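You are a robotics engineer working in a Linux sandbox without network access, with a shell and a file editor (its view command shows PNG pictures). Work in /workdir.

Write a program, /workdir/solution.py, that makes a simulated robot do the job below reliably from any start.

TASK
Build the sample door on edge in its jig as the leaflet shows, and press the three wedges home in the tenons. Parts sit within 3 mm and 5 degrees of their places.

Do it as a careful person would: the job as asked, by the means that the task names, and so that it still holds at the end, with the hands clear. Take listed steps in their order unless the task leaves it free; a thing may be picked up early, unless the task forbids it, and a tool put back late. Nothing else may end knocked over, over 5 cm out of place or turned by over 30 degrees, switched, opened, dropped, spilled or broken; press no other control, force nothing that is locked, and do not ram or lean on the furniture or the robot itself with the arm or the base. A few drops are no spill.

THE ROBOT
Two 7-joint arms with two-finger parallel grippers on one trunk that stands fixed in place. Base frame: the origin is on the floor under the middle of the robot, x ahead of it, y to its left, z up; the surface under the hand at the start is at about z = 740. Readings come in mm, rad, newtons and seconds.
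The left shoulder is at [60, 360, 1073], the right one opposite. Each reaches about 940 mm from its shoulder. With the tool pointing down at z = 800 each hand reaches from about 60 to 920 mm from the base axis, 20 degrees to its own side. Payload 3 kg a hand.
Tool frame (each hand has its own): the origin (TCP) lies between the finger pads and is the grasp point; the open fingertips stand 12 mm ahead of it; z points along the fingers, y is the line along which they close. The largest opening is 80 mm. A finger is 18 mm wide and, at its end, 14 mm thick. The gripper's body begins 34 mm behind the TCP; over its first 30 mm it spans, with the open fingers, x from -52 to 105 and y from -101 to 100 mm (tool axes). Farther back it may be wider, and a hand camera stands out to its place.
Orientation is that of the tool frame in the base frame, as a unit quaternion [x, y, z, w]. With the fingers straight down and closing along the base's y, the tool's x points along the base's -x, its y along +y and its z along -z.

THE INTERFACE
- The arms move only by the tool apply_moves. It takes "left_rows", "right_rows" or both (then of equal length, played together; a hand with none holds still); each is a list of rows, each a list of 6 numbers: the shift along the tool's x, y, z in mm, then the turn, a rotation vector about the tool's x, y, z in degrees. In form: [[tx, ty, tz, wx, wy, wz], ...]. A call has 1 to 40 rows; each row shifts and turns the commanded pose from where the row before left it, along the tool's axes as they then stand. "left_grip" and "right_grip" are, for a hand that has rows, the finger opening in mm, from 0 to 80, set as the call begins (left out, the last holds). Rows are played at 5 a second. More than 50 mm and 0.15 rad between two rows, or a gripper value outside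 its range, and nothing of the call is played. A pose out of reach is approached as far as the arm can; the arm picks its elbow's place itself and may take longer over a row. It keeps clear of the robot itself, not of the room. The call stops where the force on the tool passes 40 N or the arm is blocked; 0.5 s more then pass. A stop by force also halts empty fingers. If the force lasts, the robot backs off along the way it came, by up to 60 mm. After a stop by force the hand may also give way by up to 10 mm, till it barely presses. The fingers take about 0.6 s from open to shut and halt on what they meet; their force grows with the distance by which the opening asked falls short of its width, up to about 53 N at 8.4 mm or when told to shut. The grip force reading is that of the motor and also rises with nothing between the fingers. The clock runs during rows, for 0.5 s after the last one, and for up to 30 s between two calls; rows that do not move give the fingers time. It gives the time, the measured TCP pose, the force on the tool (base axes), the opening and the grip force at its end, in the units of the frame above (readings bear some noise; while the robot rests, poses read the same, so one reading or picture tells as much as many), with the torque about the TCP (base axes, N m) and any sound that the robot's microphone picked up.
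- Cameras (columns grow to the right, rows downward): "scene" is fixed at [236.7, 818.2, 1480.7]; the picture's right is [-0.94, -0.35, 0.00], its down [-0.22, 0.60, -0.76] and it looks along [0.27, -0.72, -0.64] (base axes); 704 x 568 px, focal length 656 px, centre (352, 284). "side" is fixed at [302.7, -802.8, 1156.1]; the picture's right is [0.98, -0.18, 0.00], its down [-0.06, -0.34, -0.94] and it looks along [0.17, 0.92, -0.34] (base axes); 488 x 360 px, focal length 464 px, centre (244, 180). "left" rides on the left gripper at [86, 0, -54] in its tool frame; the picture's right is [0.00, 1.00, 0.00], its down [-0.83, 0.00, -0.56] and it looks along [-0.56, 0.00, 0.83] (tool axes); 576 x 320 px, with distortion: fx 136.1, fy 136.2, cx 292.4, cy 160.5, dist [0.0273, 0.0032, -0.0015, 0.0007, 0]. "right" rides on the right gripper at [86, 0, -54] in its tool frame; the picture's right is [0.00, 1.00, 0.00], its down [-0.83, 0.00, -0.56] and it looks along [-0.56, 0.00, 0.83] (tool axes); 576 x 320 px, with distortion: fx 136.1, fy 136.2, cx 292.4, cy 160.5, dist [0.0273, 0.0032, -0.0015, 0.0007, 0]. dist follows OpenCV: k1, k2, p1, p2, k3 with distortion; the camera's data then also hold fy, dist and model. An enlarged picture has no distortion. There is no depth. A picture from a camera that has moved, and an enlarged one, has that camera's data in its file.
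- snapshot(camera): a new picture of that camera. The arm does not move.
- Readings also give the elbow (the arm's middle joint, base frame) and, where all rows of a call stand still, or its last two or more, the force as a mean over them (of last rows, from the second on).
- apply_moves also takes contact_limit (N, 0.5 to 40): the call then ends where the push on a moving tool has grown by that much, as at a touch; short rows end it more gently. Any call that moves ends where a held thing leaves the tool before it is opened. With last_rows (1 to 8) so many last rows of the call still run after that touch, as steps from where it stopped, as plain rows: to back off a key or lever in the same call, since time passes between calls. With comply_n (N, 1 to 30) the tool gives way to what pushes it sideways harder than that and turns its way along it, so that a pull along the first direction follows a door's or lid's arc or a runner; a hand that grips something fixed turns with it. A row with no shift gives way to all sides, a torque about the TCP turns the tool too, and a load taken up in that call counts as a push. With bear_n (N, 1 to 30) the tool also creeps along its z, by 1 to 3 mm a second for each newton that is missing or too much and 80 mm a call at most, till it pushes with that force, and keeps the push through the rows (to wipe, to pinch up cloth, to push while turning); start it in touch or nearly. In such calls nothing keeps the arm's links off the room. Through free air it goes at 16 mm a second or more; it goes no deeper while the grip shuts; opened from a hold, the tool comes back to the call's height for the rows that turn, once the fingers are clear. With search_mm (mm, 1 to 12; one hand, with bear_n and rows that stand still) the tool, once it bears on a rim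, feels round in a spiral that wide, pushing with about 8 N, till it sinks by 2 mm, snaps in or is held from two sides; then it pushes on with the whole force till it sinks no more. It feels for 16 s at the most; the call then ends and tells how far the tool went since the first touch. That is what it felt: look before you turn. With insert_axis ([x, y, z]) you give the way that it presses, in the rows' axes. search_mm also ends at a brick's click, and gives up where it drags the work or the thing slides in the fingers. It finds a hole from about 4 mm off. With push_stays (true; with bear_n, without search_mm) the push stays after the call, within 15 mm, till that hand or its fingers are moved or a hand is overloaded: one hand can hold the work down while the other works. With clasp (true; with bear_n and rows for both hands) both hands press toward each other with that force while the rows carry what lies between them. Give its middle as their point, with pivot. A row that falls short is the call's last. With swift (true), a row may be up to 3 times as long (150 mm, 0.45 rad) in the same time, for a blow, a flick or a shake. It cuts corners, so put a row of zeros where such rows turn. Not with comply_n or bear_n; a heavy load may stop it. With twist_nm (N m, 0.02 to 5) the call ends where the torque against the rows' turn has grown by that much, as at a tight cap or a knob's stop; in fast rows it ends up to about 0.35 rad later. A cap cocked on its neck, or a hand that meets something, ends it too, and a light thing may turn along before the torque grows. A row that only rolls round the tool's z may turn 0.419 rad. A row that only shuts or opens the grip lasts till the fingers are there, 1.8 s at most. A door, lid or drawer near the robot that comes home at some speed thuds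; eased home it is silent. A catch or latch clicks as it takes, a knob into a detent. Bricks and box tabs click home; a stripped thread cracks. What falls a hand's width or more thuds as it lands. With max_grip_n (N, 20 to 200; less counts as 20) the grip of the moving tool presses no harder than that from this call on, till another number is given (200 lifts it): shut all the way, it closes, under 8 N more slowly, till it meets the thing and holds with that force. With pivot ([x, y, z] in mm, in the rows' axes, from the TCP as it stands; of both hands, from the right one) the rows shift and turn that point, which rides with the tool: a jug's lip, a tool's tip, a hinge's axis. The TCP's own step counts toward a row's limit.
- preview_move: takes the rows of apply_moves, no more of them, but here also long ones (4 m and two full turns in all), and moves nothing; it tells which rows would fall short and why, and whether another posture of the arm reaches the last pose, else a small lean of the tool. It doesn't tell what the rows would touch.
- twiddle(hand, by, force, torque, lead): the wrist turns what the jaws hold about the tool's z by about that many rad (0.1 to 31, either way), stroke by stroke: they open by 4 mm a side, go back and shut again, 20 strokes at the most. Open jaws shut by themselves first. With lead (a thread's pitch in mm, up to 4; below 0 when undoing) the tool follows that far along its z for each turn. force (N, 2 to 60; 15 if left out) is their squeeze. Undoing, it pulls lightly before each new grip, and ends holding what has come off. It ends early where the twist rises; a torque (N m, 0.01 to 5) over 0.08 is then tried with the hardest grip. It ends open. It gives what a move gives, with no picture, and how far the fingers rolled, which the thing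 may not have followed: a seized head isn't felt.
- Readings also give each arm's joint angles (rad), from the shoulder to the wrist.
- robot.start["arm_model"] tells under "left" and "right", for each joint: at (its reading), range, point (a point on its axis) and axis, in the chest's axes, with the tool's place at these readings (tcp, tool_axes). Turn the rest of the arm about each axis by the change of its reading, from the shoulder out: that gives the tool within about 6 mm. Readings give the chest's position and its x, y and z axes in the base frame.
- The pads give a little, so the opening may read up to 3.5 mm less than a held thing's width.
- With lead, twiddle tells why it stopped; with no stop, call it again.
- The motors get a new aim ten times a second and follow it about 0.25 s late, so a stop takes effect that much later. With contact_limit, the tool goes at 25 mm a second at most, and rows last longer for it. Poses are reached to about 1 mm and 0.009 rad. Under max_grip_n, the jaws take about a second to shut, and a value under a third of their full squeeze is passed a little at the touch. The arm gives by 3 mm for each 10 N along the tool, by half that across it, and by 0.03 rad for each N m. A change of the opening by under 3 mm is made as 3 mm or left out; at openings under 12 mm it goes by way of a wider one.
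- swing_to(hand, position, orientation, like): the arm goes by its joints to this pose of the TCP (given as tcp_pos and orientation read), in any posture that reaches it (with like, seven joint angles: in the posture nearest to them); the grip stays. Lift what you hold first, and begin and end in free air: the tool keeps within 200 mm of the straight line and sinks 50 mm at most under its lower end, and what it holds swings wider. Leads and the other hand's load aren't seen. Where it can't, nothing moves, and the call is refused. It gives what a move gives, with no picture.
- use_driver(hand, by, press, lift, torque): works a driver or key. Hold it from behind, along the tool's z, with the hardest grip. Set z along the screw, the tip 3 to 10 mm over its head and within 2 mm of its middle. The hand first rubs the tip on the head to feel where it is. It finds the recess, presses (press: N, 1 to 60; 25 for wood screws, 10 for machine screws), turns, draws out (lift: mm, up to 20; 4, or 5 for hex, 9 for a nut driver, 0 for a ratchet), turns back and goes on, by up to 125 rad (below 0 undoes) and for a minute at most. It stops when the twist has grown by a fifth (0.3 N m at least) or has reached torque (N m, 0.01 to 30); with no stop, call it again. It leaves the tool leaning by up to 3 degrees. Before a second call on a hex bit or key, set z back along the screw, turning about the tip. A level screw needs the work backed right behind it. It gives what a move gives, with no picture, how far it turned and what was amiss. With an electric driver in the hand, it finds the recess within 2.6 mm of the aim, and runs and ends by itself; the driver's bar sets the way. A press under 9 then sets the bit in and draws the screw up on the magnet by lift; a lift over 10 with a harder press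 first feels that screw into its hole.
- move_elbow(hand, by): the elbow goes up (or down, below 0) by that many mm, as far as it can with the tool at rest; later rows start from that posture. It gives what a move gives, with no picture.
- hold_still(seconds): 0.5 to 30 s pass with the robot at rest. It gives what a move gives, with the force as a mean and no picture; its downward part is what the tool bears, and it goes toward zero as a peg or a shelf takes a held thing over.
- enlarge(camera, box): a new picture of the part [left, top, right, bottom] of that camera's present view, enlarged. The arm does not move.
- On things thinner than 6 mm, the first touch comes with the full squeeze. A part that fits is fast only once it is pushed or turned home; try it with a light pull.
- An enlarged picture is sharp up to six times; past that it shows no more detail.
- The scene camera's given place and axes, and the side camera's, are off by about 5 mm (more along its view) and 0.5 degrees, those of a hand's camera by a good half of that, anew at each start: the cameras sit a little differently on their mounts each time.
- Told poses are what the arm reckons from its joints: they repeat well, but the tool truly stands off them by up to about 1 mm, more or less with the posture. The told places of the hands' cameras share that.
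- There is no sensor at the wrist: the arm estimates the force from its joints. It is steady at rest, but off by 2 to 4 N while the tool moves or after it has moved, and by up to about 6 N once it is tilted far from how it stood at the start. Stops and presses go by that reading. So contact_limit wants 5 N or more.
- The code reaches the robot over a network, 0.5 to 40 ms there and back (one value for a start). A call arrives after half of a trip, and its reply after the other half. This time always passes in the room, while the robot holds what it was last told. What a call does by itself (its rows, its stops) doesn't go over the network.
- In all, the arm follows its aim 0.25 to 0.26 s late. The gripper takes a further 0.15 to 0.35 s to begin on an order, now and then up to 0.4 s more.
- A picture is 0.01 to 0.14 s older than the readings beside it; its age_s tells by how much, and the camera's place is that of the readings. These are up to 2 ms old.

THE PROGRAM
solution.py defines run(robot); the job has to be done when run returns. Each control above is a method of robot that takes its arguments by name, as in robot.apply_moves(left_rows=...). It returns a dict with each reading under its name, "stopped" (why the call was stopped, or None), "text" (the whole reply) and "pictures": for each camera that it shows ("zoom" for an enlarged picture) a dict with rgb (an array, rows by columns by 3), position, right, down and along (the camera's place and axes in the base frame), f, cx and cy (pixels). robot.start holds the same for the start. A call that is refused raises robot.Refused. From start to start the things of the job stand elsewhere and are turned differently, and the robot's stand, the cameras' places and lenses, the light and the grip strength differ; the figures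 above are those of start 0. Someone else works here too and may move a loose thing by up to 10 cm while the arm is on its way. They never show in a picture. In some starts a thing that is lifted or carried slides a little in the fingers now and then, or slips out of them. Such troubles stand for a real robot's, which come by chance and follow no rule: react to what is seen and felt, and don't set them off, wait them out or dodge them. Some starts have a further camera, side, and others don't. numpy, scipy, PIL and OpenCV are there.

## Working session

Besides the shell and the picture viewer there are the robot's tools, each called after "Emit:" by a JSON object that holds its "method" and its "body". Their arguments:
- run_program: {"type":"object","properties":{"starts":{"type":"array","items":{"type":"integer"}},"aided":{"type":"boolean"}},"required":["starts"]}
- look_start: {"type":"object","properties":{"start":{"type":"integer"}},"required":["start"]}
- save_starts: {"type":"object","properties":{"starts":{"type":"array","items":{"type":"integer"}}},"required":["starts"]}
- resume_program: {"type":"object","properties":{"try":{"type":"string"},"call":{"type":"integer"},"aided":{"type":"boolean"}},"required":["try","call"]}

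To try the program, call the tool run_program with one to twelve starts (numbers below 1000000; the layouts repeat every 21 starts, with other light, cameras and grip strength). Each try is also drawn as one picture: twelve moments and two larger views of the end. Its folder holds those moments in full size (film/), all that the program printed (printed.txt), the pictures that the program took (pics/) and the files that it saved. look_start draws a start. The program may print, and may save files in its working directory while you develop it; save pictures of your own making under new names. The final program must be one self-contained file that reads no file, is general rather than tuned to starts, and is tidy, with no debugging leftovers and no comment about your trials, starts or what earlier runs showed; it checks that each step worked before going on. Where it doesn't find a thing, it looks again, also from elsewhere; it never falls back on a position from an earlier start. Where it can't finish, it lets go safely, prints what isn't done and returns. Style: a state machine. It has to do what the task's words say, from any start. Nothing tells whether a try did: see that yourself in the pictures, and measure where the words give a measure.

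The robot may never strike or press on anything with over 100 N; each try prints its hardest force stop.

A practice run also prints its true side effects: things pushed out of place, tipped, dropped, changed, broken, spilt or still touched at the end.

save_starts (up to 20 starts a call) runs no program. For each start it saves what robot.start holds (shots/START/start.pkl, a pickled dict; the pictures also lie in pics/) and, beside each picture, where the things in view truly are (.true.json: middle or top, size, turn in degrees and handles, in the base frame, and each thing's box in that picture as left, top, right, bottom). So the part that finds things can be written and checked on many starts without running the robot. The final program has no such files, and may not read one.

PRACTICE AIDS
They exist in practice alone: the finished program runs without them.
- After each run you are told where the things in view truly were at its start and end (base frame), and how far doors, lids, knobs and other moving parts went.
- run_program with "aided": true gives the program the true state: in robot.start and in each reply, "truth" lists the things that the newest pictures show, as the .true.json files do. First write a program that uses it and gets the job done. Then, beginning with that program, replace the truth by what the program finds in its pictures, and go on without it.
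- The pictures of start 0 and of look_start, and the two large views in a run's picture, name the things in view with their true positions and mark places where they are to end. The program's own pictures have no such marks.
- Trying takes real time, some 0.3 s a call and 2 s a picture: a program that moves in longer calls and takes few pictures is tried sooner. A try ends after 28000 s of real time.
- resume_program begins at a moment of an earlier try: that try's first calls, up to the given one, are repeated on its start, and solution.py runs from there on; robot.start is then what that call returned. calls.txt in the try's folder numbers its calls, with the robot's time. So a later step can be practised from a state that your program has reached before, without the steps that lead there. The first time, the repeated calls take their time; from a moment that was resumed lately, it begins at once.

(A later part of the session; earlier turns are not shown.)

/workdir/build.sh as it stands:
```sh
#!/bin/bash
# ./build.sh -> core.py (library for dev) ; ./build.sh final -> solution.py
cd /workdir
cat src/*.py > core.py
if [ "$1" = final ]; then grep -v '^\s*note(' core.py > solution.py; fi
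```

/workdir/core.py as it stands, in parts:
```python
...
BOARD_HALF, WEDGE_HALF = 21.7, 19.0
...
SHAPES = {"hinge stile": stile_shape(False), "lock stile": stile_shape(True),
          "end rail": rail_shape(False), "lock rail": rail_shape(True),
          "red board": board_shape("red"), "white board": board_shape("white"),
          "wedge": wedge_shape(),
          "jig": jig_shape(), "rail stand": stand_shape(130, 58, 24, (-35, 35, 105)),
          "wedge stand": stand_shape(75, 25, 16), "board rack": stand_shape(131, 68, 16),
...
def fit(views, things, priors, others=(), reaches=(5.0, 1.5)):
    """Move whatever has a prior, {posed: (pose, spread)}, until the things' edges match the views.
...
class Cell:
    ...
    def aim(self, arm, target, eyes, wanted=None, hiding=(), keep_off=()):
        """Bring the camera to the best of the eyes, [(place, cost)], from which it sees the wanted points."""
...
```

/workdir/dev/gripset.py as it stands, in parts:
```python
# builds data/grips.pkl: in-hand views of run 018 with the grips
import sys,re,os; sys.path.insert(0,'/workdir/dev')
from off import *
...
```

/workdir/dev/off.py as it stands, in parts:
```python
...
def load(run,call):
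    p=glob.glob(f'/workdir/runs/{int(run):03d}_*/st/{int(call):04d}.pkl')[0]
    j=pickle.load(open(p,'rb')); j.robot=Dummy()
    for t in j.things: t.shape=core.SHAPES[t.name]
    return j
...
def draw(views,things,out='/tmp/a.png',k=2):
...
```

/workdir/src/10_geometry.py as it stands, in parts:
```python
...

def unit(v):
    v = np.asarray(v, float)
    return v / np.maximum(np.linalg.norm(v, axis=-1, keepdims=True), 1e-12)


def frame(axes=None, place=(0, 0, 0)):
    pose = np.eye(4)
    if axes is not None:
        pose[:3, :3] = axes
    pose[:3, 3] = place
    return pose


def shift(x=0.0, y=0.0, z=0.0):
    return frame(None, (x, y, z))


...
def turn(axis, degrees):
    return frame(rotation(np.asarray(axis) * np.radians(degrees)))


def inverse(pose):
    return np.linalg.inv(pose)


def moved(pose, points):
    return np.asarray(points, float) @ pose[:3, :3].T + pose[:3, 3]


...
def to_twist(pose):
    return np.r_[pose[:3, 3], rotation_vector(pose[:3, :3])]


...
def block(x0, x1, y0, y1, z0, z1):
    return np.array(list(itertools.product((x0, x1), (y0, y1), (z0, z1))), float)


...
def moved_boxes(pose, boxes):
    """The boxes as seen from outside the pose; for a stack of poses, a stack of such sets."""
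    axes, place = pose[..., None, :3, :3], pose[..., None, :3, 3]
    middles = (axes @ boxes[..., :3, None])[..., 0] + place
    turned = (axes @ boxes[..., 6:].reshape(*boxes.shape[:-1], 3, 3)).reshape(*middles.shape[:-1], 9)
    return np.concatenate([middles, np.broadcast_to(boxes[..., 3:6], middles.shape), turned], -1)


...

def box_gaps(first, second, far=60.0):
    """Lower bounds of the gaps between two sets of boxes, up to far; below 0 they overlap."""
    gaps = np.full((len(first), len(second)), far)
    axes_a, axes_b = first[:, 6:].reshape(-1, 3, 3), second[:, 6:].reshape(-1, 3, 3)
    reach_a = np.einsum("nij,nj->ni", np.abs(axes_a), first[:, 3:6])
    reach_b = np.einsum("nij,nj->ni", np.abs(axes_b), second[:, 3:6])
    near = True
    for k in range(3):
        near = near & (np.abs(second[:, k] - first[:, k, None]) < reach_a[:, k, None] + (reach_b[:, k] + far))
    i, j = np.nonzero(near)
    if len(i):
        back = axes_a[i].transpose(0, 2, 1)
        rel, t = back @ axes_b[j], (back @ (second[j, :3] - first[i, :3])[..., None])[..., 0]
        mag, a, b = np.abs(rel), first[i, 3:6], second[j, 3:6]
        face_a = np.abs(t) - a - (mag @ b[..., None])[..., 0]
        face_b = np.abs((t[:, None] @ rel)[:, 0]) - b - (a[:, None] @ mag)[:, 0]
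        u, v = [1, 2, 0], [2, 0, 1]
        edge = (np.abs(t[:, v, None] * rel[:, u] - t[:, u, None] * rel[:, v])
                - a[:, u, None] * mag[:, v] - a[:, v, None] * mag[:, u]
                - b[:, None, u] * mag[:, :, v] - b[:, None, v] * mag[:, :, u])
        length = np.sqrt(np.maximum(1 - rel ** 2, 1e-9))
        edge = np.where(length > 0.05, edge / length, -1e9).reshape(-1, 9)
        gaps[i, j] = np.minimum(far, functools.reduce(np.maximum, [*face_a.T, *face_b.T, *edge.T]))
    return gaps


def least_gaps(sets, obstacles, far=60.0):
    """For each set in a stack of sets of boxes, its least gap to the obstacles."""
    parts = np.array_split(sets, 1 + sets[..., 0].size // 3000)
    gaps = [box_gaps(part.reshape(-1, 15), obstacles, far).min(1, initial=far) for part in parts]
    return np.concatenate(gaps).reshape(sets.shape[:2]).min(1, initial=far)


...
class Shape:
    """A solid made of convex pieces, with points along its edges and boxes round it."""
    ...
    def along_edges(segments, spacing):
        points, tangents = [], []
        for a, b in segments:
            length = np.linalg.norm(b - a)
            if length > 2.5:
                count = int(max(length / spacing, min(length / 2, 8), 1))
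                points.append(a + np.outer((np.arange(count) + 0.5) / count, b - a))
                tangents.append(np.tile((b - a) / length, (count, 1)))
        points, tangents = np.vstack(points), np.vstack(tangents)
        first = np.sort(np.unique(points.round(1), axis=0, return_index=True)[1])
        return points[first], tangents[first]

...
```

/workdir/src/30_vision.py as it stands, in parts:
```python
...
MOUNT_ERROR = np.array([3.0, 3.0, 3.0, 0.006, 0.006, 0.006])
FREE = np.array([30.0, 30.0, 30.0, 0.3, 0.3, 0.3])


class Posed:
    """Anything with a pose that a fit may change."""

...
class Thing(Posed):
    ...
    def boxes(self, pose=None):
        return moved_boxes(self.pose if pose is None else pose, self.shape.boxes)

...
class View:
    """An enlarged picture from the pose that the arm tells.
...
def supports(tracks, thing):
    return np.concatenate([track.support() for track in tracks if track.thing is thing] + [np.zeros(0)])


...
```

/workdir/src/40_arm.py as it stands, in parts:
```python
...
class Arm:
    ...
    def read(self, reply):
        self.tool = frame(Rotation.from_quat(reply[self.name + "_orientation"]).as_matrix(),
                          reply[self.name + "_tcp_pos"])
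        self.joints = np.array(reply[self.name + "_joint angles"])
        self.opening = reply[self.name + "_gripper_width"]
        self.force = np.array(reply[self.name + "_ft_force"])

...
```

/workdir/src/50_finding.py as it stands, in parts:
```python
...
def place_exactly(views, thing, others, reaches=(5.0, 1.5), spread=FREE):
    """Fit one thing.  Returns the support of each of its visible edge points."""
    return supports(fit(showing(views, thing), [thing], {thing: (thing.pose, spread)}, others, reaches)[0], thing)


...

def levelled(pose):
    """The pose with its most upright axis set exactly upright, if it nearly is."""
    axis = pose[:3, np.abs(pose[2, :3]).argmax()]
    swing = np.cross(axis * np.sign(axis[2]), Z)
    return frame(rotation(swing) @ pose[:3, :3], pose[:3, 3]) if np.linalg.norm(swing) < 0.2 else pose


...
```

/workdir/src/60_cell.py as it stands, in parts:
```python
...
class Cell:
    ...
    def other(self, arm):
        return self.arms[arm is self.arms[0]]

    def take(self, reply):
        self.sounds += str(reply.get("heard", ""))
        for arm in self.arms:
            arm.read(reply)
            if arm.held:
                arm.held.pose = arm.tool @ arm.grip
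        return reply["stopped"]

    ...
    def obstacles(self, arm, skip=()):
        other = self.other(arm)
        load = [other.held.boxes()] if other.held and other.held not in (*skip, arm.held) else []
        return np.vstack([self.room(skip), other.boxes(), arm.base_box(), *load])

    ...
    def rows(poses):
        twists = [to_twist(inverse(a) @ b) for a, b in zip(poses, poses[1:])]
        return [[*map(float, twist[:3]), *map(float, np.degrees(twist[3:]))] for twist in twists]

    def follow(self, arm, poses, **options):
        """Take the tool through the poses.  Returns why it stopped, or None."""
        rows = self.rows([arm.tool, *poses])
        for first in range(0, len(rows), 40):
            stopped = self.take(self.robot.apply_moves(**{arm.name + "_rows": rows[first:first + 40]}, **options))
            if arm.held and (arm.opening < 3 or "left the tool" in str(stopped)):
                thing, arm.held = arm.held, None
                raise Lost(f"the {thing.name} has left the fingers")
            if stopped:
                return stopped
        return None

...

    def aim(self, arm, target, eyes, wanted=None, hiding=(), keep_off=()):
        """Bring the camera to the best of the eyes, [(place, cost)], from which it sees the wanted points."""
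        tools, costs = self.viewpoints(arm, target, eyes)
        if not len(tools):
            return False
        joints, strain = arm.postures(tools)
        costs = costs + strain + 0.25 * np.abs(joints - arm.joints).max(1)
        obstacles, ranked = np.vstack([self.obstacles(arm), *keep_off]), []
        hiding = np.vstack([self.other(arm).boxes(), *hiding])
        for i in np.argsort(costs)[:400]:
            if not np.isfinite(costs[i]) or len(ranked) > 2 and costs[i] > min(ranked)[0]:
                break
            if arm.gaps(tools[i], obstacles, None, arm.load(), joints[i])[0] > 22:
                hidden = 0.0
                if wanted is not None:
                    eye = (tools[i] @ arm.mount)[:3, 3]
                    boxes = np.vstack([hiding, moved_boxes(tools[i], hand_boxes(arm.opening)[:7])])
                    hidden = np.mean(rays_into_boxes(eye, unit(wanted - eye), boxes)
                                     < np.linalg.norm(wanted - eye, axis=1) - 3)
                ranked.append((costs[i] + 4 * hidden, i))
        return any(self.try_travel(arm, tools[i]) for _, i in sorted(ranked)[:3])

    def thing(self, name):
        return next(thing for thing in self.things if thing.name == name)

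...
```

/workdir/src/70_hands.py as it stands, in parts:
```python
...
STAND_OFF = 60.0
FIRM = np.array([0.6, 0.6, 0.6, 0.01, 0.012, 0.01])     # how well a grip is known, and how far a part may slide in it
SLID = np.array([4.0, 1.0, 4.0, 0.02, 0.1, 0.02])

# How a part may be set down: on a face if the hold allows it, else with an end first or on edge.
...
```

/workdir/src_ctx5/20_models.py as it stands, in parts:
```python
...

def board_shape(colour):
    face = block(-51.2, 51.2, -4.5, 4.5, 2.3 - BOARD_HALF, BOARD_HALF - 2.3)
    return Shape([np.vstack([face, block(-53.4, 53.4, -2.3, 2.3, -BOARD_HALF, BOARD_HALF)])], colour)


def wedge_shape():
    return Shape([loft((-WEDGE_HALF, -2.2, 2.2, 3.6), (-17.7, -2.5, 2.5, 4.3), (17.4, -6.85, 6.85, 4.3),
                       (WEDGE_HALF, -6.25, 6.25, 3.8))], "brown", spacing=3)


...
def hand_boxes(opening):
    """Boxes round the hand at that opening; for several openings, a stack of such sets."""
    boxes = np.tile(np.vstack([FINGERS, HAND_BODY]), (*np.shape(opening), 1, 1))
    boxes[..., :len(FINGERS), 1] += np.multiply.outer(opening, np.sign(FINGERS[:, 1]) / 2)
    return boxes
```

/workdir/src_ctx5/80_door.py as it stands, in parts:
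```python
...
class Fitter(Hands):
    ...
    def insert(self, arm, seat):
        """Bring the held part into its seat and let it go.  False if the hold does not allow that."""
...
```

```bash
cd /workdir && cat > /tmp/ed.py <<'E'
def sub(path, old, new, count=1):
    s=open(path).read()
    assert s.count(old)>=1, (path, old[:60])
    assert count!=1 or s.count(old)==1, ('many',path,old[:60])
    open(path,'w').write(s.replace(old,new))
def span(path, start, end, new):
    """replace from start up to (not including) end"""
    s=open(path).read()
    assert s.count(start)==1,(path,start,s.count(start))
    a=s.index(start); b=s.index(end,a+len(start)) if end else len(s)
    open(path,'w').write(s[:a]+new+s[b:])
G,M,V,A,F,R,C,H,D,J=['/workdir/src/'+n+'.py' for n in '10_geometry 20_models 30_vision 40_arm 50_finding 55_grasps 60_cell 70_hands 80_door 90_job'.split()]
E
cp /tmp/ed.py dev/ed.py; python - <<'E'
import sys; sys.path.insert(0,'/workdir/dev'); sys.dont_write_bytecode=True
from ed import *
sub(C,"def aim(self, arm, target, eyes, wanted=None, hiding=(), keep_off=()):","def aim(self, arm, target, eyes, wanted=None):")
sub(C,"""        obstacles, ranked = np.vstack([self.obstacles(arm), *keep_off]), []
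        hiding = np.vstack([self.other(arm).boxes(), *hiding])
""","""        obstacles, hiding, ranked = self.obstacles(arm), self.other(arm).boxes(), []
""")
sub(H,"""FIRM = np.array([0.6, 0.6, 0.6, 0.01, 0.012, 0.01])     # how well a grip is known, and how far a part may slide in it
SLID = np.array([4.0, 1.0, 4.0, 0.02, 0.1, 0.02])
""","")
sub(V,"""FREE = np.array([30.0, 30.0, 30.0, 0.3, 0.3, 0.3])
""","""FREE = np.array([30.0, 30.0, 30.0, 0.3, 0.3, 0.3])
NEARLY = np.array([3.0, 3.0, 3.0, 0.03, 0.03, 0.03])
FIRM = np.array([0.8, 0.6, 0.8, 0.01, 0.015, 0.01])     # how well a grip is known, in the tool's axes
SLID = np.array([4.0, 1.0, 4.0, 0.02, 0.1, 0.02])       # and how well once the part has slid
""")
sub(F,"""def levelled(pose):""",'''def in_fingers(views, thing, tool, others):
    """The pose of a held thing that may have slid, and how well it is borne out.

    Edges that run across the picture are few but tell most about a slide, so they count once more.
    """
    grip = inverse(tool) @ thing.pose

    def attempt(x, z, angle, spread):
        seen = Thing(thing.name, thing.shape.outline, tool @ shift(x, 0, z) @ turn(Y, angle) @ grip)
        spread = np.abs(np.kron(np.eye(2), grip[:3, :3].T)) @ spread
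        tracks = fit(views, [seen], {seen: (seen.pose, spread)}, others, (4.0, 2.0, 1.0))[0]
        across = np.concatenate([np.abs(track.normal[:, 1]) > 0.7 for track in tracks] + [np.zeros(0, bool)])
        support = supports(tracks, seen)
        value = 0.7 * support.sum() / (len(support) + 3) + 0.3 * support[across].sum() / (across.sum() + 3)
        return value - (abs(x) + abs(z) + abs(angle)) / 400, seen.pose

    best = attempt(0, 0, 0, FIRM)
    rounds = ((0.74, [(0, 0, 0)]), (0.62, itertools.product((0, -6, 6), (0, 6), (0, -6, 6))),
              (0.5, itertools.product((0, -7, 7, -14, 14), (0, 7, 14), (0, -9, 9, -18, 18, -27, 27))))
    for enough, slides in rounds:
        if best[0] < enough:
            value, pose = max((attempt(*slide, SLID) for slide in slides), key=first)
            best = max(best, (value - 0.02, pose), key=first)
    return best


def levelled(pose):''')
sub(G,"""def unit(v):""","""def first(pair):
    return pair[0]


def unit(v):""")
sub(G,"""        first = np.sort(np.unique(points.round(1), axis=0, return_index=True)[1])
        return points[first], tangents[first]""","""        once = np.sort(np.unique(points.round(1), axis=0, return_index=True)[1])
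        return points[once], tangents[once]""")
sub(G,"def box_gaps(first, second, far=60.0):","def box_gaps(ours, theirs, far=60.0):")
s=open(G).read(); a=s.index("def box_gaps"); b=s.index("def least_gaps")
body=s[a:b].replace("first","ours").replace("second","theirs"); open(G,'w').write(s[:a]+body+s[b:])
sub(C,"""        for first in range(0, len(rows), 40):
            stopped = self.take(self.robot.apply_moves(**{arm.name + "_rows": rows[first:first + 40]}, **options))""","""        for k in range(0, len(rows), 40):
            stopped = self.take(self.robot.apply_moves(**{arm.name + "_rows": rows[k:k + 40]}, **options))""")
E
./build.sh; cat > dev/tgrip.py <<'E'
import sys; sys.path.insert(0,'/workdir/dev')
from off import *
rng=np.random.default_rng(1)
g=pickle.load(open('/workdir/data/grips.pkl','rb'))
errs=[];T=[]
for e in g:
    if len(e['pics'])>4: continue
    bl=np.delete(moved_boxes(e['tool'],hand_boxes(e['opening']-1.5)),[11,12],0)
    st=Posed()
    views=[View(p,frame(Rotation.from_matrix(np.column_stack([p['right'],p['down'],p['along']])).as_matrix(),p['position']),e['camera'],st,bl) for p in e['pics']]
    th=Thing(e['name'],SHAPES[e['name']],e['tool']@e['grip']); th.shape.outline
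    t=time.time(); v,pose=in_fingers(views,th,e['tool'],[]); t=time.time()-t
    ch=to_twist(inverse(e['tool'])@pose@inverse(e['grip']))*[1,1,1,57,57,57]
    out=f"{e['tag']:12s}{e['name']:12s} {v:.2f} {t:4.1f}s {ch.round(1)}"
    s=rng.uniform([-6,0,-6],[6,8,6]); true=inverse(e['tool'])@pose
    th.pose=e['tool']@inverse(shift(s[0],0,s[1])@turn(Y,s[2]))@true
    t=time.time(); v2,p2=in_fingers(views,th,e['tool'],[]); t=time.time()-t
    err=np.abs(moved(p2,th.shape.corners)-moved(pose,th.shape.corners)).max(); errs.append(err)
    print(out,f'| slid {s.round(0)} {v2:.2f} {t:4.1f}s err {err:.1f}')
print(np.percentile(errs,(50,75,90,100)))
E
OMP_NUM_THREADS=1 python dev/tgrip.py | sed 's/  */ /g'
```

```text
start0:70 hinge stile 0.73 0.0s [-0.1 -1. -0.2 -0.3 0.1 0. ] | slid [ 0. 8. -4.] 0.69 0.3s err 0.3
start0:75 hinge stile 0.74 0.0s [-0.1 -1. -0.2 -0.2 0.1 0. ] | slid [ 5. 2. -1.] 0.70 0.3s err 0.1
start0:96 end rail 0.82 0.0s [ 0.5 0.5 -0.3 0. -0.1 -0. ] | slid [4. 3. 1.] 0.79 0.2s err 0.1
start0:119 end rail 0.84 0.0s [-0.5 -1.1 -0.6 -0.1 0. -0.2] | slid [-6. 6. 0.] 0.64 0.0s err 2.8
start0:123 end rail 0.70 0.0s [ 0.1 -1. -0.2 -0.1 -0.3 -0.2] | slid [-2. 6. -2.] 0.67 0.2s err 6.1
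start0:145 lock rail 0.80 0.0s [ 0.6 -0.7 0.7 -0. -0.5 -0.2] | slid [-1. 1. -1.] 0.83 0.0s err 1.7
start0:166 lock rail 0.80 0.0s [-0.6 -0.3 -0.6 -0. -0. -0.1] | slid [-4. 2. 3.] 0.78 0.0s err 0.1
start0:171 lock rail 0.77 0.0s [-0.2 -0.2 -0.1 0. -0.3 -0.1] | slid [-3. 4. 6.] 0.74 0.2s err 2.3
start0:192 end rail 0.88 0.0s [ 0.7 -1. 0. -0.1 0.1 0.3] | slid [6. 6. 0.] 0.77 0.0s err 12.1
start0:213 end rail 0.87 0.0s [ 0.1 0.1 -0.4 -0.1 -0. 0. ] | slid [-3. 1. 6.] 0.73 0.0s err 1.8
start0:218 end rail 0.79 0.0s [ 0.1 0.2 -0.1 -0. -0.2 0. ] | slid [0. 1. 1.] 0.77 0.0s err 0.9
start0:238 red board 0.68 0.0s [ 0.1 -1.1 -0.1 0. 0. -0. ] | slid [3. 5. 5.] 0.66 0.2s err 3.9
start0:243 red board 0.66 0.0s [ 0.1 -1.1 -0. -0.1 0.1 0. ] | slid [-6. 4. -0.] 0.64 0.0s err 2.2
start0:264 red board 0.69 0.0s [ 0.1 -1.1 0. 0.1 0. -0. ] | slid [-5. 5. 4.] 0.63 0.0s err 3.6
start0:270 red board 0.63 0.0s [ 0.1 -1.1 -0. -0.1 0.1 -0.1] | slid [1. 2. 4.] 0.60 0.3s err 2.4
start0:289 white board 0.64 0.0s [ 0.1 -0.9 0.1 -0. 0. 0. ] | slid [0. 4. 3.] 0.62 0.2s err 0.2
start0:295 white board 0.64 0.0s [ 0.1 -0.9 0.1 -0.1 0. 0. ] | slid [-4. 7. 2.] 0.60 0.3s err 2.4
start0:314 white board 0.59 0.2s [ 2. -1. -0.5 -0. 0.4 0.1] | slid [3. 2. 4.] 0.58 0.2s err 2.3
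start0:320 white board 0.63 0.0s [-0.3 -1.1 -0.9 -0. 1.2 0. ] | slid [-4. 1. 4.] 0.61 0.3s err 1.4
start0:342 red board 0.61 0.2s [ 0.6 0.8 -0. 0.1 -0. 0. ] | slid [ 4. 7. -0.] 0.60 0.2s err 1.6
start0:348 red board 0.59 0.3s [ 0.5 0.8 -0. 0.3 -0. 0. ] | slid [-3. 0. 2.] 0.57 0.3s err 2.6
start0:369 red board 0.60 0.2s [ 0.3 0.6 -0.1 0. -0.1 0. ] | slid [ 3. 7. -3.] 0.59 0.2s err 1.4
start0:375 red board 0.61 0.3s [ 1. 0.6 -1.3 0.1 -1. 0. ] | slid [-3. 5. 4.] 0.61 0.3s err 0.7
start0:399 lock stile 0.79 0.0s [-0. -0.8 0.1 -0.2 0. 0. ] | slid [ 6. 1. -0.] 0.76 0.2s err 0.1
start0:405 lock stile 0.79 0.0s [ 0.1 -0.8 0.1 -0.2 0.1 0. ] | slid [5. 3. 1.] 0.76 0.3s err 0.3
start0:425 wedge 0.80 0.0s [ 0. 0.3 0. -0.1 0. 0. ] | slid [-6. 5. 5.] 0.68 0.0s err 5.3
start0:429 wedge 0.71 0.0s [ 0.1 0.2 0. -0. 0. 0. ] | slid [4. 7. 2.] 0.66 0.1s err 1.7
start0:560 wedge 0.80 0.0s [-0. 0.2 0. -0. -0. 0. ] | slid [-3. 6. -3.] 0.74 0.1s err 1.6
start0:564 wedge 0.72 0.0s [ 0. 0.2 0. -0. -0. 0. ] | slid [4. 1. 4.] 0.66 0.1s err 1.5
start0:585 wedge 0.78 0.0s [ 0.8 -0.1 0.4 0.1 0. -0. ] | slid [-4. 3. -2.] 0.67 0.0s err 2.6
start0:590 wedge 0.72 0.0s [ 0.8 -0. 0.4 0.1 0.2 -0. ] | slid [ 2. 1. -1.] 0.72 0.0s err 0.5
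start0:599 wedge 0.76 0.0s [ 0.8 0. 0.4 0. -0. 0. ] | slid [-6. 2. -1.] 0.73 0.1s err 0.7
start5:81 end rail 0.77 0.0s [-0. -1. 0.4 -0.1 -0.1 -0.2] | slid [-5. 5. -1.] 0.77 0.0s err 1.5
start5:151 lock stile 0.77 0.0s [ 0.2 -0.9 0.7 -0.1 -0.1 -0. ] | slid [ 3. 5. -1.] 0.74 0.2s err 0.6
start5:169 hinge stile 0.80 0.0s [ 0.2 -1.1 0.2 -0.1 0.2 -0.1] | slid [4. 5. 4.] 0.76 0.2s err 0.5
start5:184 hinge stile 0.70 0.0s [ 0.1 -0.5 -0.1 -0.2 0.2 -0. ] | slid [-2. 4. -4.] 0.68 0.0s err 0.4
start5:189 hinge stile 0.76 0.0s [ 0.1 -0.6 -0. -0.2 0.2 -0. ] | slid [ 6. 2. -3.] 0.73 0.3s err 0.3
start5:209 lock rail 0.71 0.0s [ 1.1 0.7 0. -0. -0. 0. ] | slid [-5. 2. 3.] 0.68 0.2s err 0.2
start5:230 lock rail 0.83 0.0s [-0.2 -0.7 -0.1 -0.1 0. -0.2] | slid [ 2. 1. -1.] 0.71 0.0s err 3.8
start5:235 lock rail 0.76 0.0s [-0. -0.7 -0.1 -0.1 0. -0.2] | slid [-1. 5. -1.] 0.73 0.0s err 5.2
start5:258 end rail 0.53 0.2s [ 0.1 0.7 0.1 0.1 0. -0.2] | slid [1. 7. 3.] 0.53 0.2s err 6.7
start5:280 end rail 0.84 0.0s [-0.2 -0.9 -0.2 -0.1 -0. -0.2] | slid [-2. 4. -2.] 0.69 0.0s err 3.9
start5:284 end rail 0.74 0.0s [-0. -0.9 -0.1 -0.1 -0.2 -0.2] | slid [-5. 2. -3.] 0.58 0.2s err 2.8
start13:57 end rail 0.55 0.2s [-0. 0.7 0.4 0.1 -0.1 0. ] | slid [-2. 3. 1.] 0.55 0.2s err 7.8
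start13:87 hinge stile 0.69 0.0s [-0.2 0.8 -0.1 0.2 -0.1 0. ] | slid [6. 6. 3.] 0.65 0.3s err 0.6
start13:92 hinge stile 0.71 0.0s [-0.1 0.7 -0.1 0.3 -0. -0. ] | slid [3. 5. 5.] 0.68 0.3s err 1.0
start13:154 lock rail 0.75 0.0s [-0.6 0.4 -0.1 0.1 0.1 -0.1] | slid [ 2. 4. -5.] 0.72 0.2s err 0.0
start13:178 lock rail 0.82 0.0s [-0.4 0.6 -0.1 0.1 -0. 0.1] | slid [-0. 2. -4.] 0.68 0.0s err 2.4
start13:183 lock rail 0.83 0.0s [-0.2 0.5 -0. 0.1 -0.1 0.2] | slid [ 0. 6. -2.] 0.76 0.0s err 6.5
start13:202 lock rail 0.84 0.0s [-0.3 -0.3 -0.4 -0. -0.2 0. ] | slid [ 3. 4. -4.] 0.82 0.2s err 0.7
start13:222 end rail 0.79 0.0s [-0.3 -0.2 -0.6 -0.1 0.2 -0. ] | slid [ 6. 3. -2.] 0.76 0.2s err 0.1
start13:226 end rail 0.66 0.0s [ 0.2 -0.1 -0.1 -0.1 -0.1 -0. ] | slid [4. 1. 3.] 0.64 0.0s err 1.2
start13:249 end rail 0.76 0.0s [-0. 0.3 -0.2 0. -0. -0. ] | slid [-4. 3. -3.] 0.74 0.0s err 0.8
start13:273 end rail 0.77 0.0s [-0.8 1.4 -1. 0.2 0.1 0.2] | slid [4. 3. 6.] 0.74 0.3s err 0.1
start13:278 end rail 0.76 0.0s [-0. 1.4 -0.2 0.2 -0.4 0.2] | slid [2. 6. 0.] 0.75 0.0s err 3.4
start13:297 red board 0.61 0.2s [-0.1 0.4 -0.1 -0. 0. 0. ] | slid [-2. 3. 5.] 0.57 0.2s err 3.8
start13:302 red board 0.64 0.0s [-0. 0.4 -0.1 0. 0. 0.1] | slid [-4. 8. 3.] 0.59 0.3s err 0.7
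start13:322 red board 0.58 0.2s [-1.9 0.2 -1.2 -0.3 -0. -0.1] | slid [-2. 5. -1.] 0.58 0.2s err 1.1
start13:327 red board 0.57 0.3s [-1.1 0.2 -0.2 0.5 4.3 -0.2] | slid [-1. 4. -6.] 0.57 0.3s err 0.3
start13:347 white board 0.58 0.2s [ 0.1 0.6 -0. 0.5 -0.2 -0. ] | slid [-0. 8. -3.] 0.55 0.2s err 2.7
start13:353 white board 0.57 0.3s [ 0.1 0.5 -0. 0.3 -0.1 -0.1] | slid [ 3. 4. -3.] 0.55 0.3s err 1.4
start13:373 white board 0.56 0.2s [-0.1 0.5 -0.2 -0.1 0.1 -0. ] | slid [ 5. 0. -2.] 0.57 0.2s err 1.4
start13:379 white board 0.52 0.3s [-0. 0.6 -0.1 0. 0. -0.1] | slid [6. 2. 4.] 0.51 0.2s err 1.4
start13:398 red board 0.63 0.0s [ 0.2 0.6 -0. 0.1 -0.1 0. ] | slid [1. 6. 2.] 0.60 0.3s err 0.1
start13:403 red board 0.65 0.0s [ 0.2 0.6 -0.1 -0. -0.1 0. ] | slid [-2. 6. -6.] 0.61 0.3s err 1.8
start13:423 red board 0.64 0.0s [ 0.1 0.6 -0.2 0. -0.2 -0. ] | slid [-1. 3. -0.] 0.62 0.2s err 0.4
start13:429 red board 0.60 0.3s [ 0.2 0.6 3.1 0.2 -0.1 0.1] | slid [-4. 2. 1.] 0.60 0.3s err 0.4
start13:433 red board 0.62 0.3s [ 0.1 0.6 3.5 0.3 -0.3 0.2] | slid [-1. 6. 1.] 0.62 0.3s err 0.3
start13:458 lock stile 0.83 0.0s [-0.4 0.8 -0.5 0.2 -0.1 -0.1] | slid [4. 6. 1.] 0.80 0.2s err 0.9
[ 1.41 2.56 4.17 12.05]
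```

```bash
cd /workdir && cat > /tmp/t.py <<'E'
import sys; sys.path.insert(0,'/workdir/dev')
from off import *
g=pickle.load(open('/workdir/data/grips.pkl','rb'))
ims=[]
for tag in ('start13:327','start0:123'):
    e=next(e for e in g if e['tag']==tag)
    bl=np.delete(moved_boxes(e['tool'],hand_boxes(e['opening']-1.5)),[11,12],0); st=Posed()
    views=[View(p,frame(Rotation.from_matrix(np.column_stack([p['right'],p['down'],p['along']])).as_matrix(),p['position']),e['camera'],st,bl) for p in e['pics']]
    th=Thing(e['name'],SHAPES[e['name']].outline,e['tool']@e['grip'])
    place_exactly(views,th,[],(4.,2.,1.),FIRM)
    draw(views,[th],f'/tmp/{tag[-3:]}.png',1)
a,b=cv2.imread('/tmp/327.png'),cv2.imread('/tmp/123.png'); h=max(len(a),len(b))
cv2.imwrite('/tmp/a.png',np.hstack([np.pad(i,((0,h-len(i)),(0,0),(0,0))) for i in (a,b)]))
E
OMP_NUM_THREADS=1 python /tmp/t.py
```

```text
(no output)
```

View /tmp/a.png

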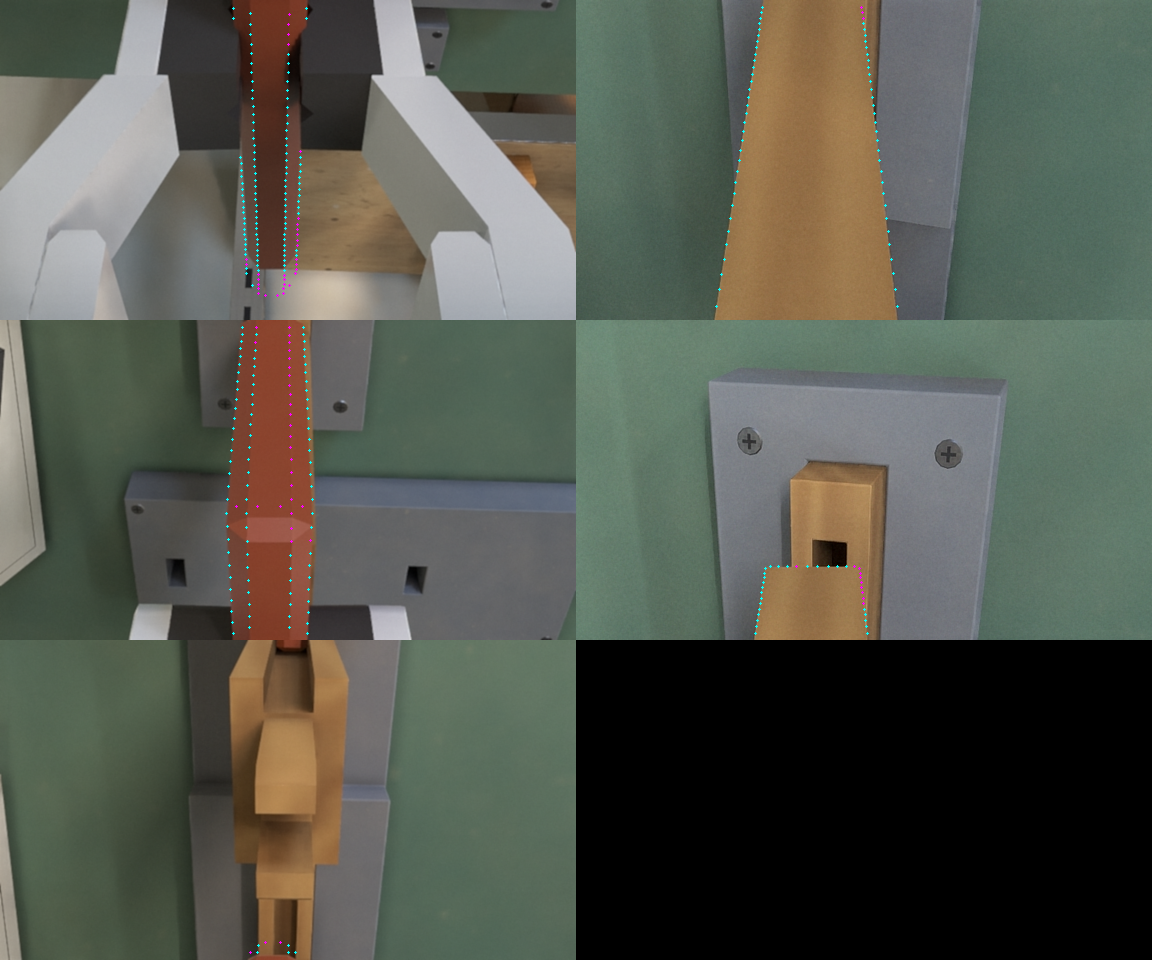

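```bash
cd /workdir && python - <<'E'
import sys; sys.path.insert(0,'/workdir/dev'); sys.dont_write_bytecode=True
from ed import *
span(F,"""        return value - (abs(x) + abs(z) + abs(angle)) / 400, seen.pose
""","def levelled(pose):","""        return value - (abs(x) + abs(z) + abs(angle)) / 1000, seen.pose

    best = attempt(0, 0, 0, FIRM)
    for enough, step, turns in ((1.0, 5, range(-10, 11, 5)), (0.5, 9, range(-32, 33, 8))):
        if best[0] < enough:
            slides = itertools.product(range(-2 * step, 3 * step, step), range(-step, 3 * step, step), turns)
            value, pose = max((attempt(*slide, SLID) for slide in slides), key=first)
            best = max(best, (value - 0.02, pose), key=first)
    return best


""")
E
./build.sh; OMP_NUM_THREADS=1 python dev/tgrip.py | sed 's/  */ /g' | awk '{ if ($NF>2.2 || NF<8) print; else {split($0,a,"[][]"); n=split(a[2],b," "); if (b[1]^2>2||b[3]^2>2||b[5]^2>2) print "CH",$0}}'
```

```text
start0:123 end rail 0.70 1.0s [ 0.1 -1. -0.2 -0.1 -0.3 -0.2] | slid [-2. 6. -2.] 0.69 1.0s err 2.8
CH start0:145 lock rail 0.82 1.1s [ 1.7 -0.6 0.1 -0.1 0. -0.1] | slid [-1. 1. -1.] 0.83 1.1s err 1.7
start0:238 red board 0.68 1.2s [ 0.1 -1.1 -0.1 0. 0. -0. ] | slid [3. 5. 5.] 0.67 1.3s err 4.3
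start0:270 red board 0.63 1.5s [ 0.1 -1.1 -0. -0.1 0.1 -0.1] | slid [1. 2. 4.] 0.62 1.5s err 2.3
CH start0:295 white board 0.65 1.5s [-1.9 -0.9 -0.4 0. 0.5 0. ] | slid [-4. 7. 2.] 0.64 1.4s err 0.7
CH start0:320 white board 0.65 1.4s [-2.2 -1.1 0.4 -0. 0.6 0. ] | slid [-4. 1. 4.] 0.64 1.4s err 1.9
CH start0:342 red board 0.62 1.1s [ 2.8 0.9 -0.4 -0.3 -0.6 0. ] | slid [ 4. 7. -0.] 0.61 1.1s err 0.7
start0:348 red board 0.59 1.5s [ 0.5 0.8 -0. 0.3 -0. 0. ] | slid [-3. 0. 2.] 0.58 1.6s err 2.7
CH start0:369 red board 0.61 1.3s [ 2.1 0.6 -1.4 -0.1 0.6 0. ] | slid [ 3. 7. -3.] 0.60 1.3s err 0.8
CH start0:375 red board 0.63 1.5s [ 0.3 0.6 -0.6 0.1 -1.5 0. ] | slid [-3. 5. 4.] 0.62 1.5s err 0.5
start5:235 lock rail 0.76 1.5s [-0. -0.7 -0.1 -0.1 0. -0.2] | slid [-1. 5. -1.] 0.73 1.5s err 5.2
CH start5:258 end rail 0.54 1.1s [-5.9 0.7 -0.4 0.1 -0.3 -0.2] | slid [1. 7. 3.] 0.54 1.0s err 0.6
CH start13:57 end rail 0.56 1.0s [ 9.1 0.9 0.3 0.1 -0.4 0. ] | slid [-2. 3. 1.] 0.57 1.0s err 0.4
start13:278 end rail 0.76 1.5s [-0. 1.4 -0.2 0.2 -0.4 0.2] | slid [2. 6. 0.] 0.75 1.4s err 3.5
CH start13:322 red board 0.60 1.3s [-2.5 0.2 -0.8 -0.3 -0.1 -0.1] | slid [-2. 5. -1.] 0.59 1.3s err 0.1
CH start13:327 red board 0.60 1.6s [-3.9 0.2 1.4 0.6 3.6 -0.2] | slid [-1. 4. -6.] 0.59 1.5s err 0.2
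start13:353 white board 0.57 1.6s [ 0.1 0.5 -0. 0.3 -0.1 -0.1] | slid [ 3. 4. -3.] 0.56 1.5s err 2.4
CH start13:379 white board 0.53 1.6s [-1.9 0.5 0.8 -0.1 -0.1 -0.1] | slid [6. 2. 4.] 0.53 1.4s err 0.5
CH start13:429 red board 0.60 1.5s [ 0.2 0.6 3.1 0.2 -0.1 0.1] | slid [-4. 2. 1.] 0.60 1.6s err 0.4
CH start13:433 red board 0.63 1.5s [ 0.1 0.6 3.4 0.3 -0.3 0.2] | slid [-1. 6. 1.] 0.61 1.5s err 0.7
[0.62 1.04 2.22 5.2 ]
```

```bash
cd /workdir && python - <<'E'
import sys; sys.path.insert(0,'/workdir/dev'); sys.dont_write_bytecode=True
from ed import *
span(M,"def board_shape(colour):","def wedge_shape","""def board_shape(colour):
    \"\"\"A box with all its edges bevelled.\"\"\"
    core = block(-51.2, 51.2, -2.3, 2.3, 2.2 - BOARD_HALF, BOARD_HALF - 2.2)
    return Shape([np.vstack([core + 2.2 * np.sign(core) * axis for axis in (X, Y, Z)])], colour)


""")
E
./build.sh; OMP_NUM_THREADS=1 python dev/tgrip.py | sed 's/  */ /g' | grep board | cut -c1-110; sed -i "s/('start13:327','start0:123')/('start5:258','start13:57')/; s/tag\[-3:\]/tag[-2:]/; s/327.png/58.png/; s/123.png/57.png/" /tmp/t.py; OMP_NUM_THREADS=1 python /tmp/t.py
```

```text
start0:238 red board 0.72 1.3s [-0.4 -1.1 -0.7 0.2 0.3 -0. ] | slid [3. 5. 5.] 0.71 1.3s err 0.3
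start0:243 red board 0.69 1.4s [-0.3 -1.1 -0.6 0.1 0.2 0. ] | slid [-6. 4. -0.] 0.69 1.6s err 0.5
start0:264 red board 0.73 1.2s [-0.5 -1.1 -0.5 0.2 0.1 -0. ] | slid [-5. 5. 4.] 0.72 1.2s err 0.1
start0:270 red board 0.67 1.5s [-0.9 -1.1 -0.2 0. 0. -0.1] | slid [1. 2. 4.] 0.67 1.5s err 0.1
start0:289 white board 0.68 1.3s [-0.6 -0.9 -0.4 0.1 0.2 0.1] | slid [0. 4. 3.] 0.68 1.4s err 0.2
start0:295 white board 0.68 1.6s [-0.6 -0.9 -0.3 -0. 0.1 0. ] | slid [-4. 7. 2.] 0.67 1.6s err 0.2
start0:314 white board 0.67 1.3s [-0.1 -1. -0.2 -0.1 0.1 0. ] | slid [3. 2. 4.] 0.66 1.3s err 0.3
start0:320 white board 0.70 1.5s [ 0. -1.1 -0.2 -0.1 0.1 -0. ] | slid [-4. 1. 4.] 0.68 1.6s err 0.4
start0:342 red board 0.64 1.3s [ 2.3 0.9 -0.5 -0.2 -1. 0. ] | slid [ 4. 7. -0.] 0.63 1.2s err 0.3
start0:348 red board 0.62 1.5s [ 2.3 0.9 -0.6 0.2 -1. 0. ] | slid [-3. 0. 2.] 0.62 1.6s err 0.0
start0:369 red board 0.66 1.2s [ 0.6 0.6 -0.8 -0. -0.3 -0. ] | slid [ 3. 7. -3.] 0.65 1.2s err 0.2
start0:375 red board 0.66 1.4s [ 0.7 0.6 -0.8 0. -0.3 0. ] | slid [-3. 5. 4.] 0.65 1.4s err 0.3
start13:297 red board 0.64 1.3s [-1. 0.4 -0.6 -0. 0.1 -0. ] | slid [-2. 3. 5.] 0.62 1.4s err 0.0
start13:302 red board 0.65 1.6s [-0.6 0.4 -0.7 0.1 0.2 0.1] | slid [-4. 8. 3.] 0.63 1.6s err 0.4
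start13:322 red board 0.62 1.3s [-1.3 0.2 -0.3 -0.3 -0.1 -0.1] | slid [-2. 5. -1.] 0.62 1.2s err 0.1
start13:327 red board 0.64 1.5s [-2.5 0.2 1.2 0.5 2.9 -0.2] | slid [-1. 4. -6.] 0.64 1.5s err 0.3
start13:347 white board 0.61 1.4s [-0.2 0.6 -0.4 0.5 -0.1 -0. ] | slid [-0. 8. -3.] 0.60 1.4s err 0.4
start13:353 white board 0.61 1.6s [-0.7 0.6 -0.4 0.5 -0.1 -0.1] | slid [ 3. 4. -3.] 0.61 1.5s err 0.3
start13:373 white board 0.60 1.3s [ 0.2 0.5 -0.1 -0.1 -0.4 -0. ] | slid [ 5. 0. -2.] 0.58 1.4s err 0.5
start13:379 white board 0.56 1.6s [ 0.1 0.6 -0.1 0. -0.3 -0.1] | slid [6. 2. 4.] 0.56 1.4s err 1.0
start13:398 red board 0.64 1.3s [-0.1 0.6 -0.4 0.1 -0.2 0. ] | slid [1. 6. 2.] 0.64 1.4s err 0.2
start13:403 red board 0.64 1.7s [-0.1 0.6 -0.4 0. -0.2 0. ] | slid [-2. 6. -6.] 0.63 1.7s err 0.2
start13:423 red board 0.65 1.4s [-0.4 0.6 -0.7 0. -0.4 -0. ] | slid [-1. 3. -0.] 0.65 1.3s err 0.4
start13:429 red board 0.61 1.6s [-0.8 0.6 3.2 0.3 -0.5 0.1] | slid [-4. 2. 1.] 0.61 1.6s err 0.6
start13:433 red board 0.61 1.5s [-0.4 0.6 3.1 0.3 -0.5 0.2] | slid [-1. 6. 1.] 0.61 1.5s err 0.1
```

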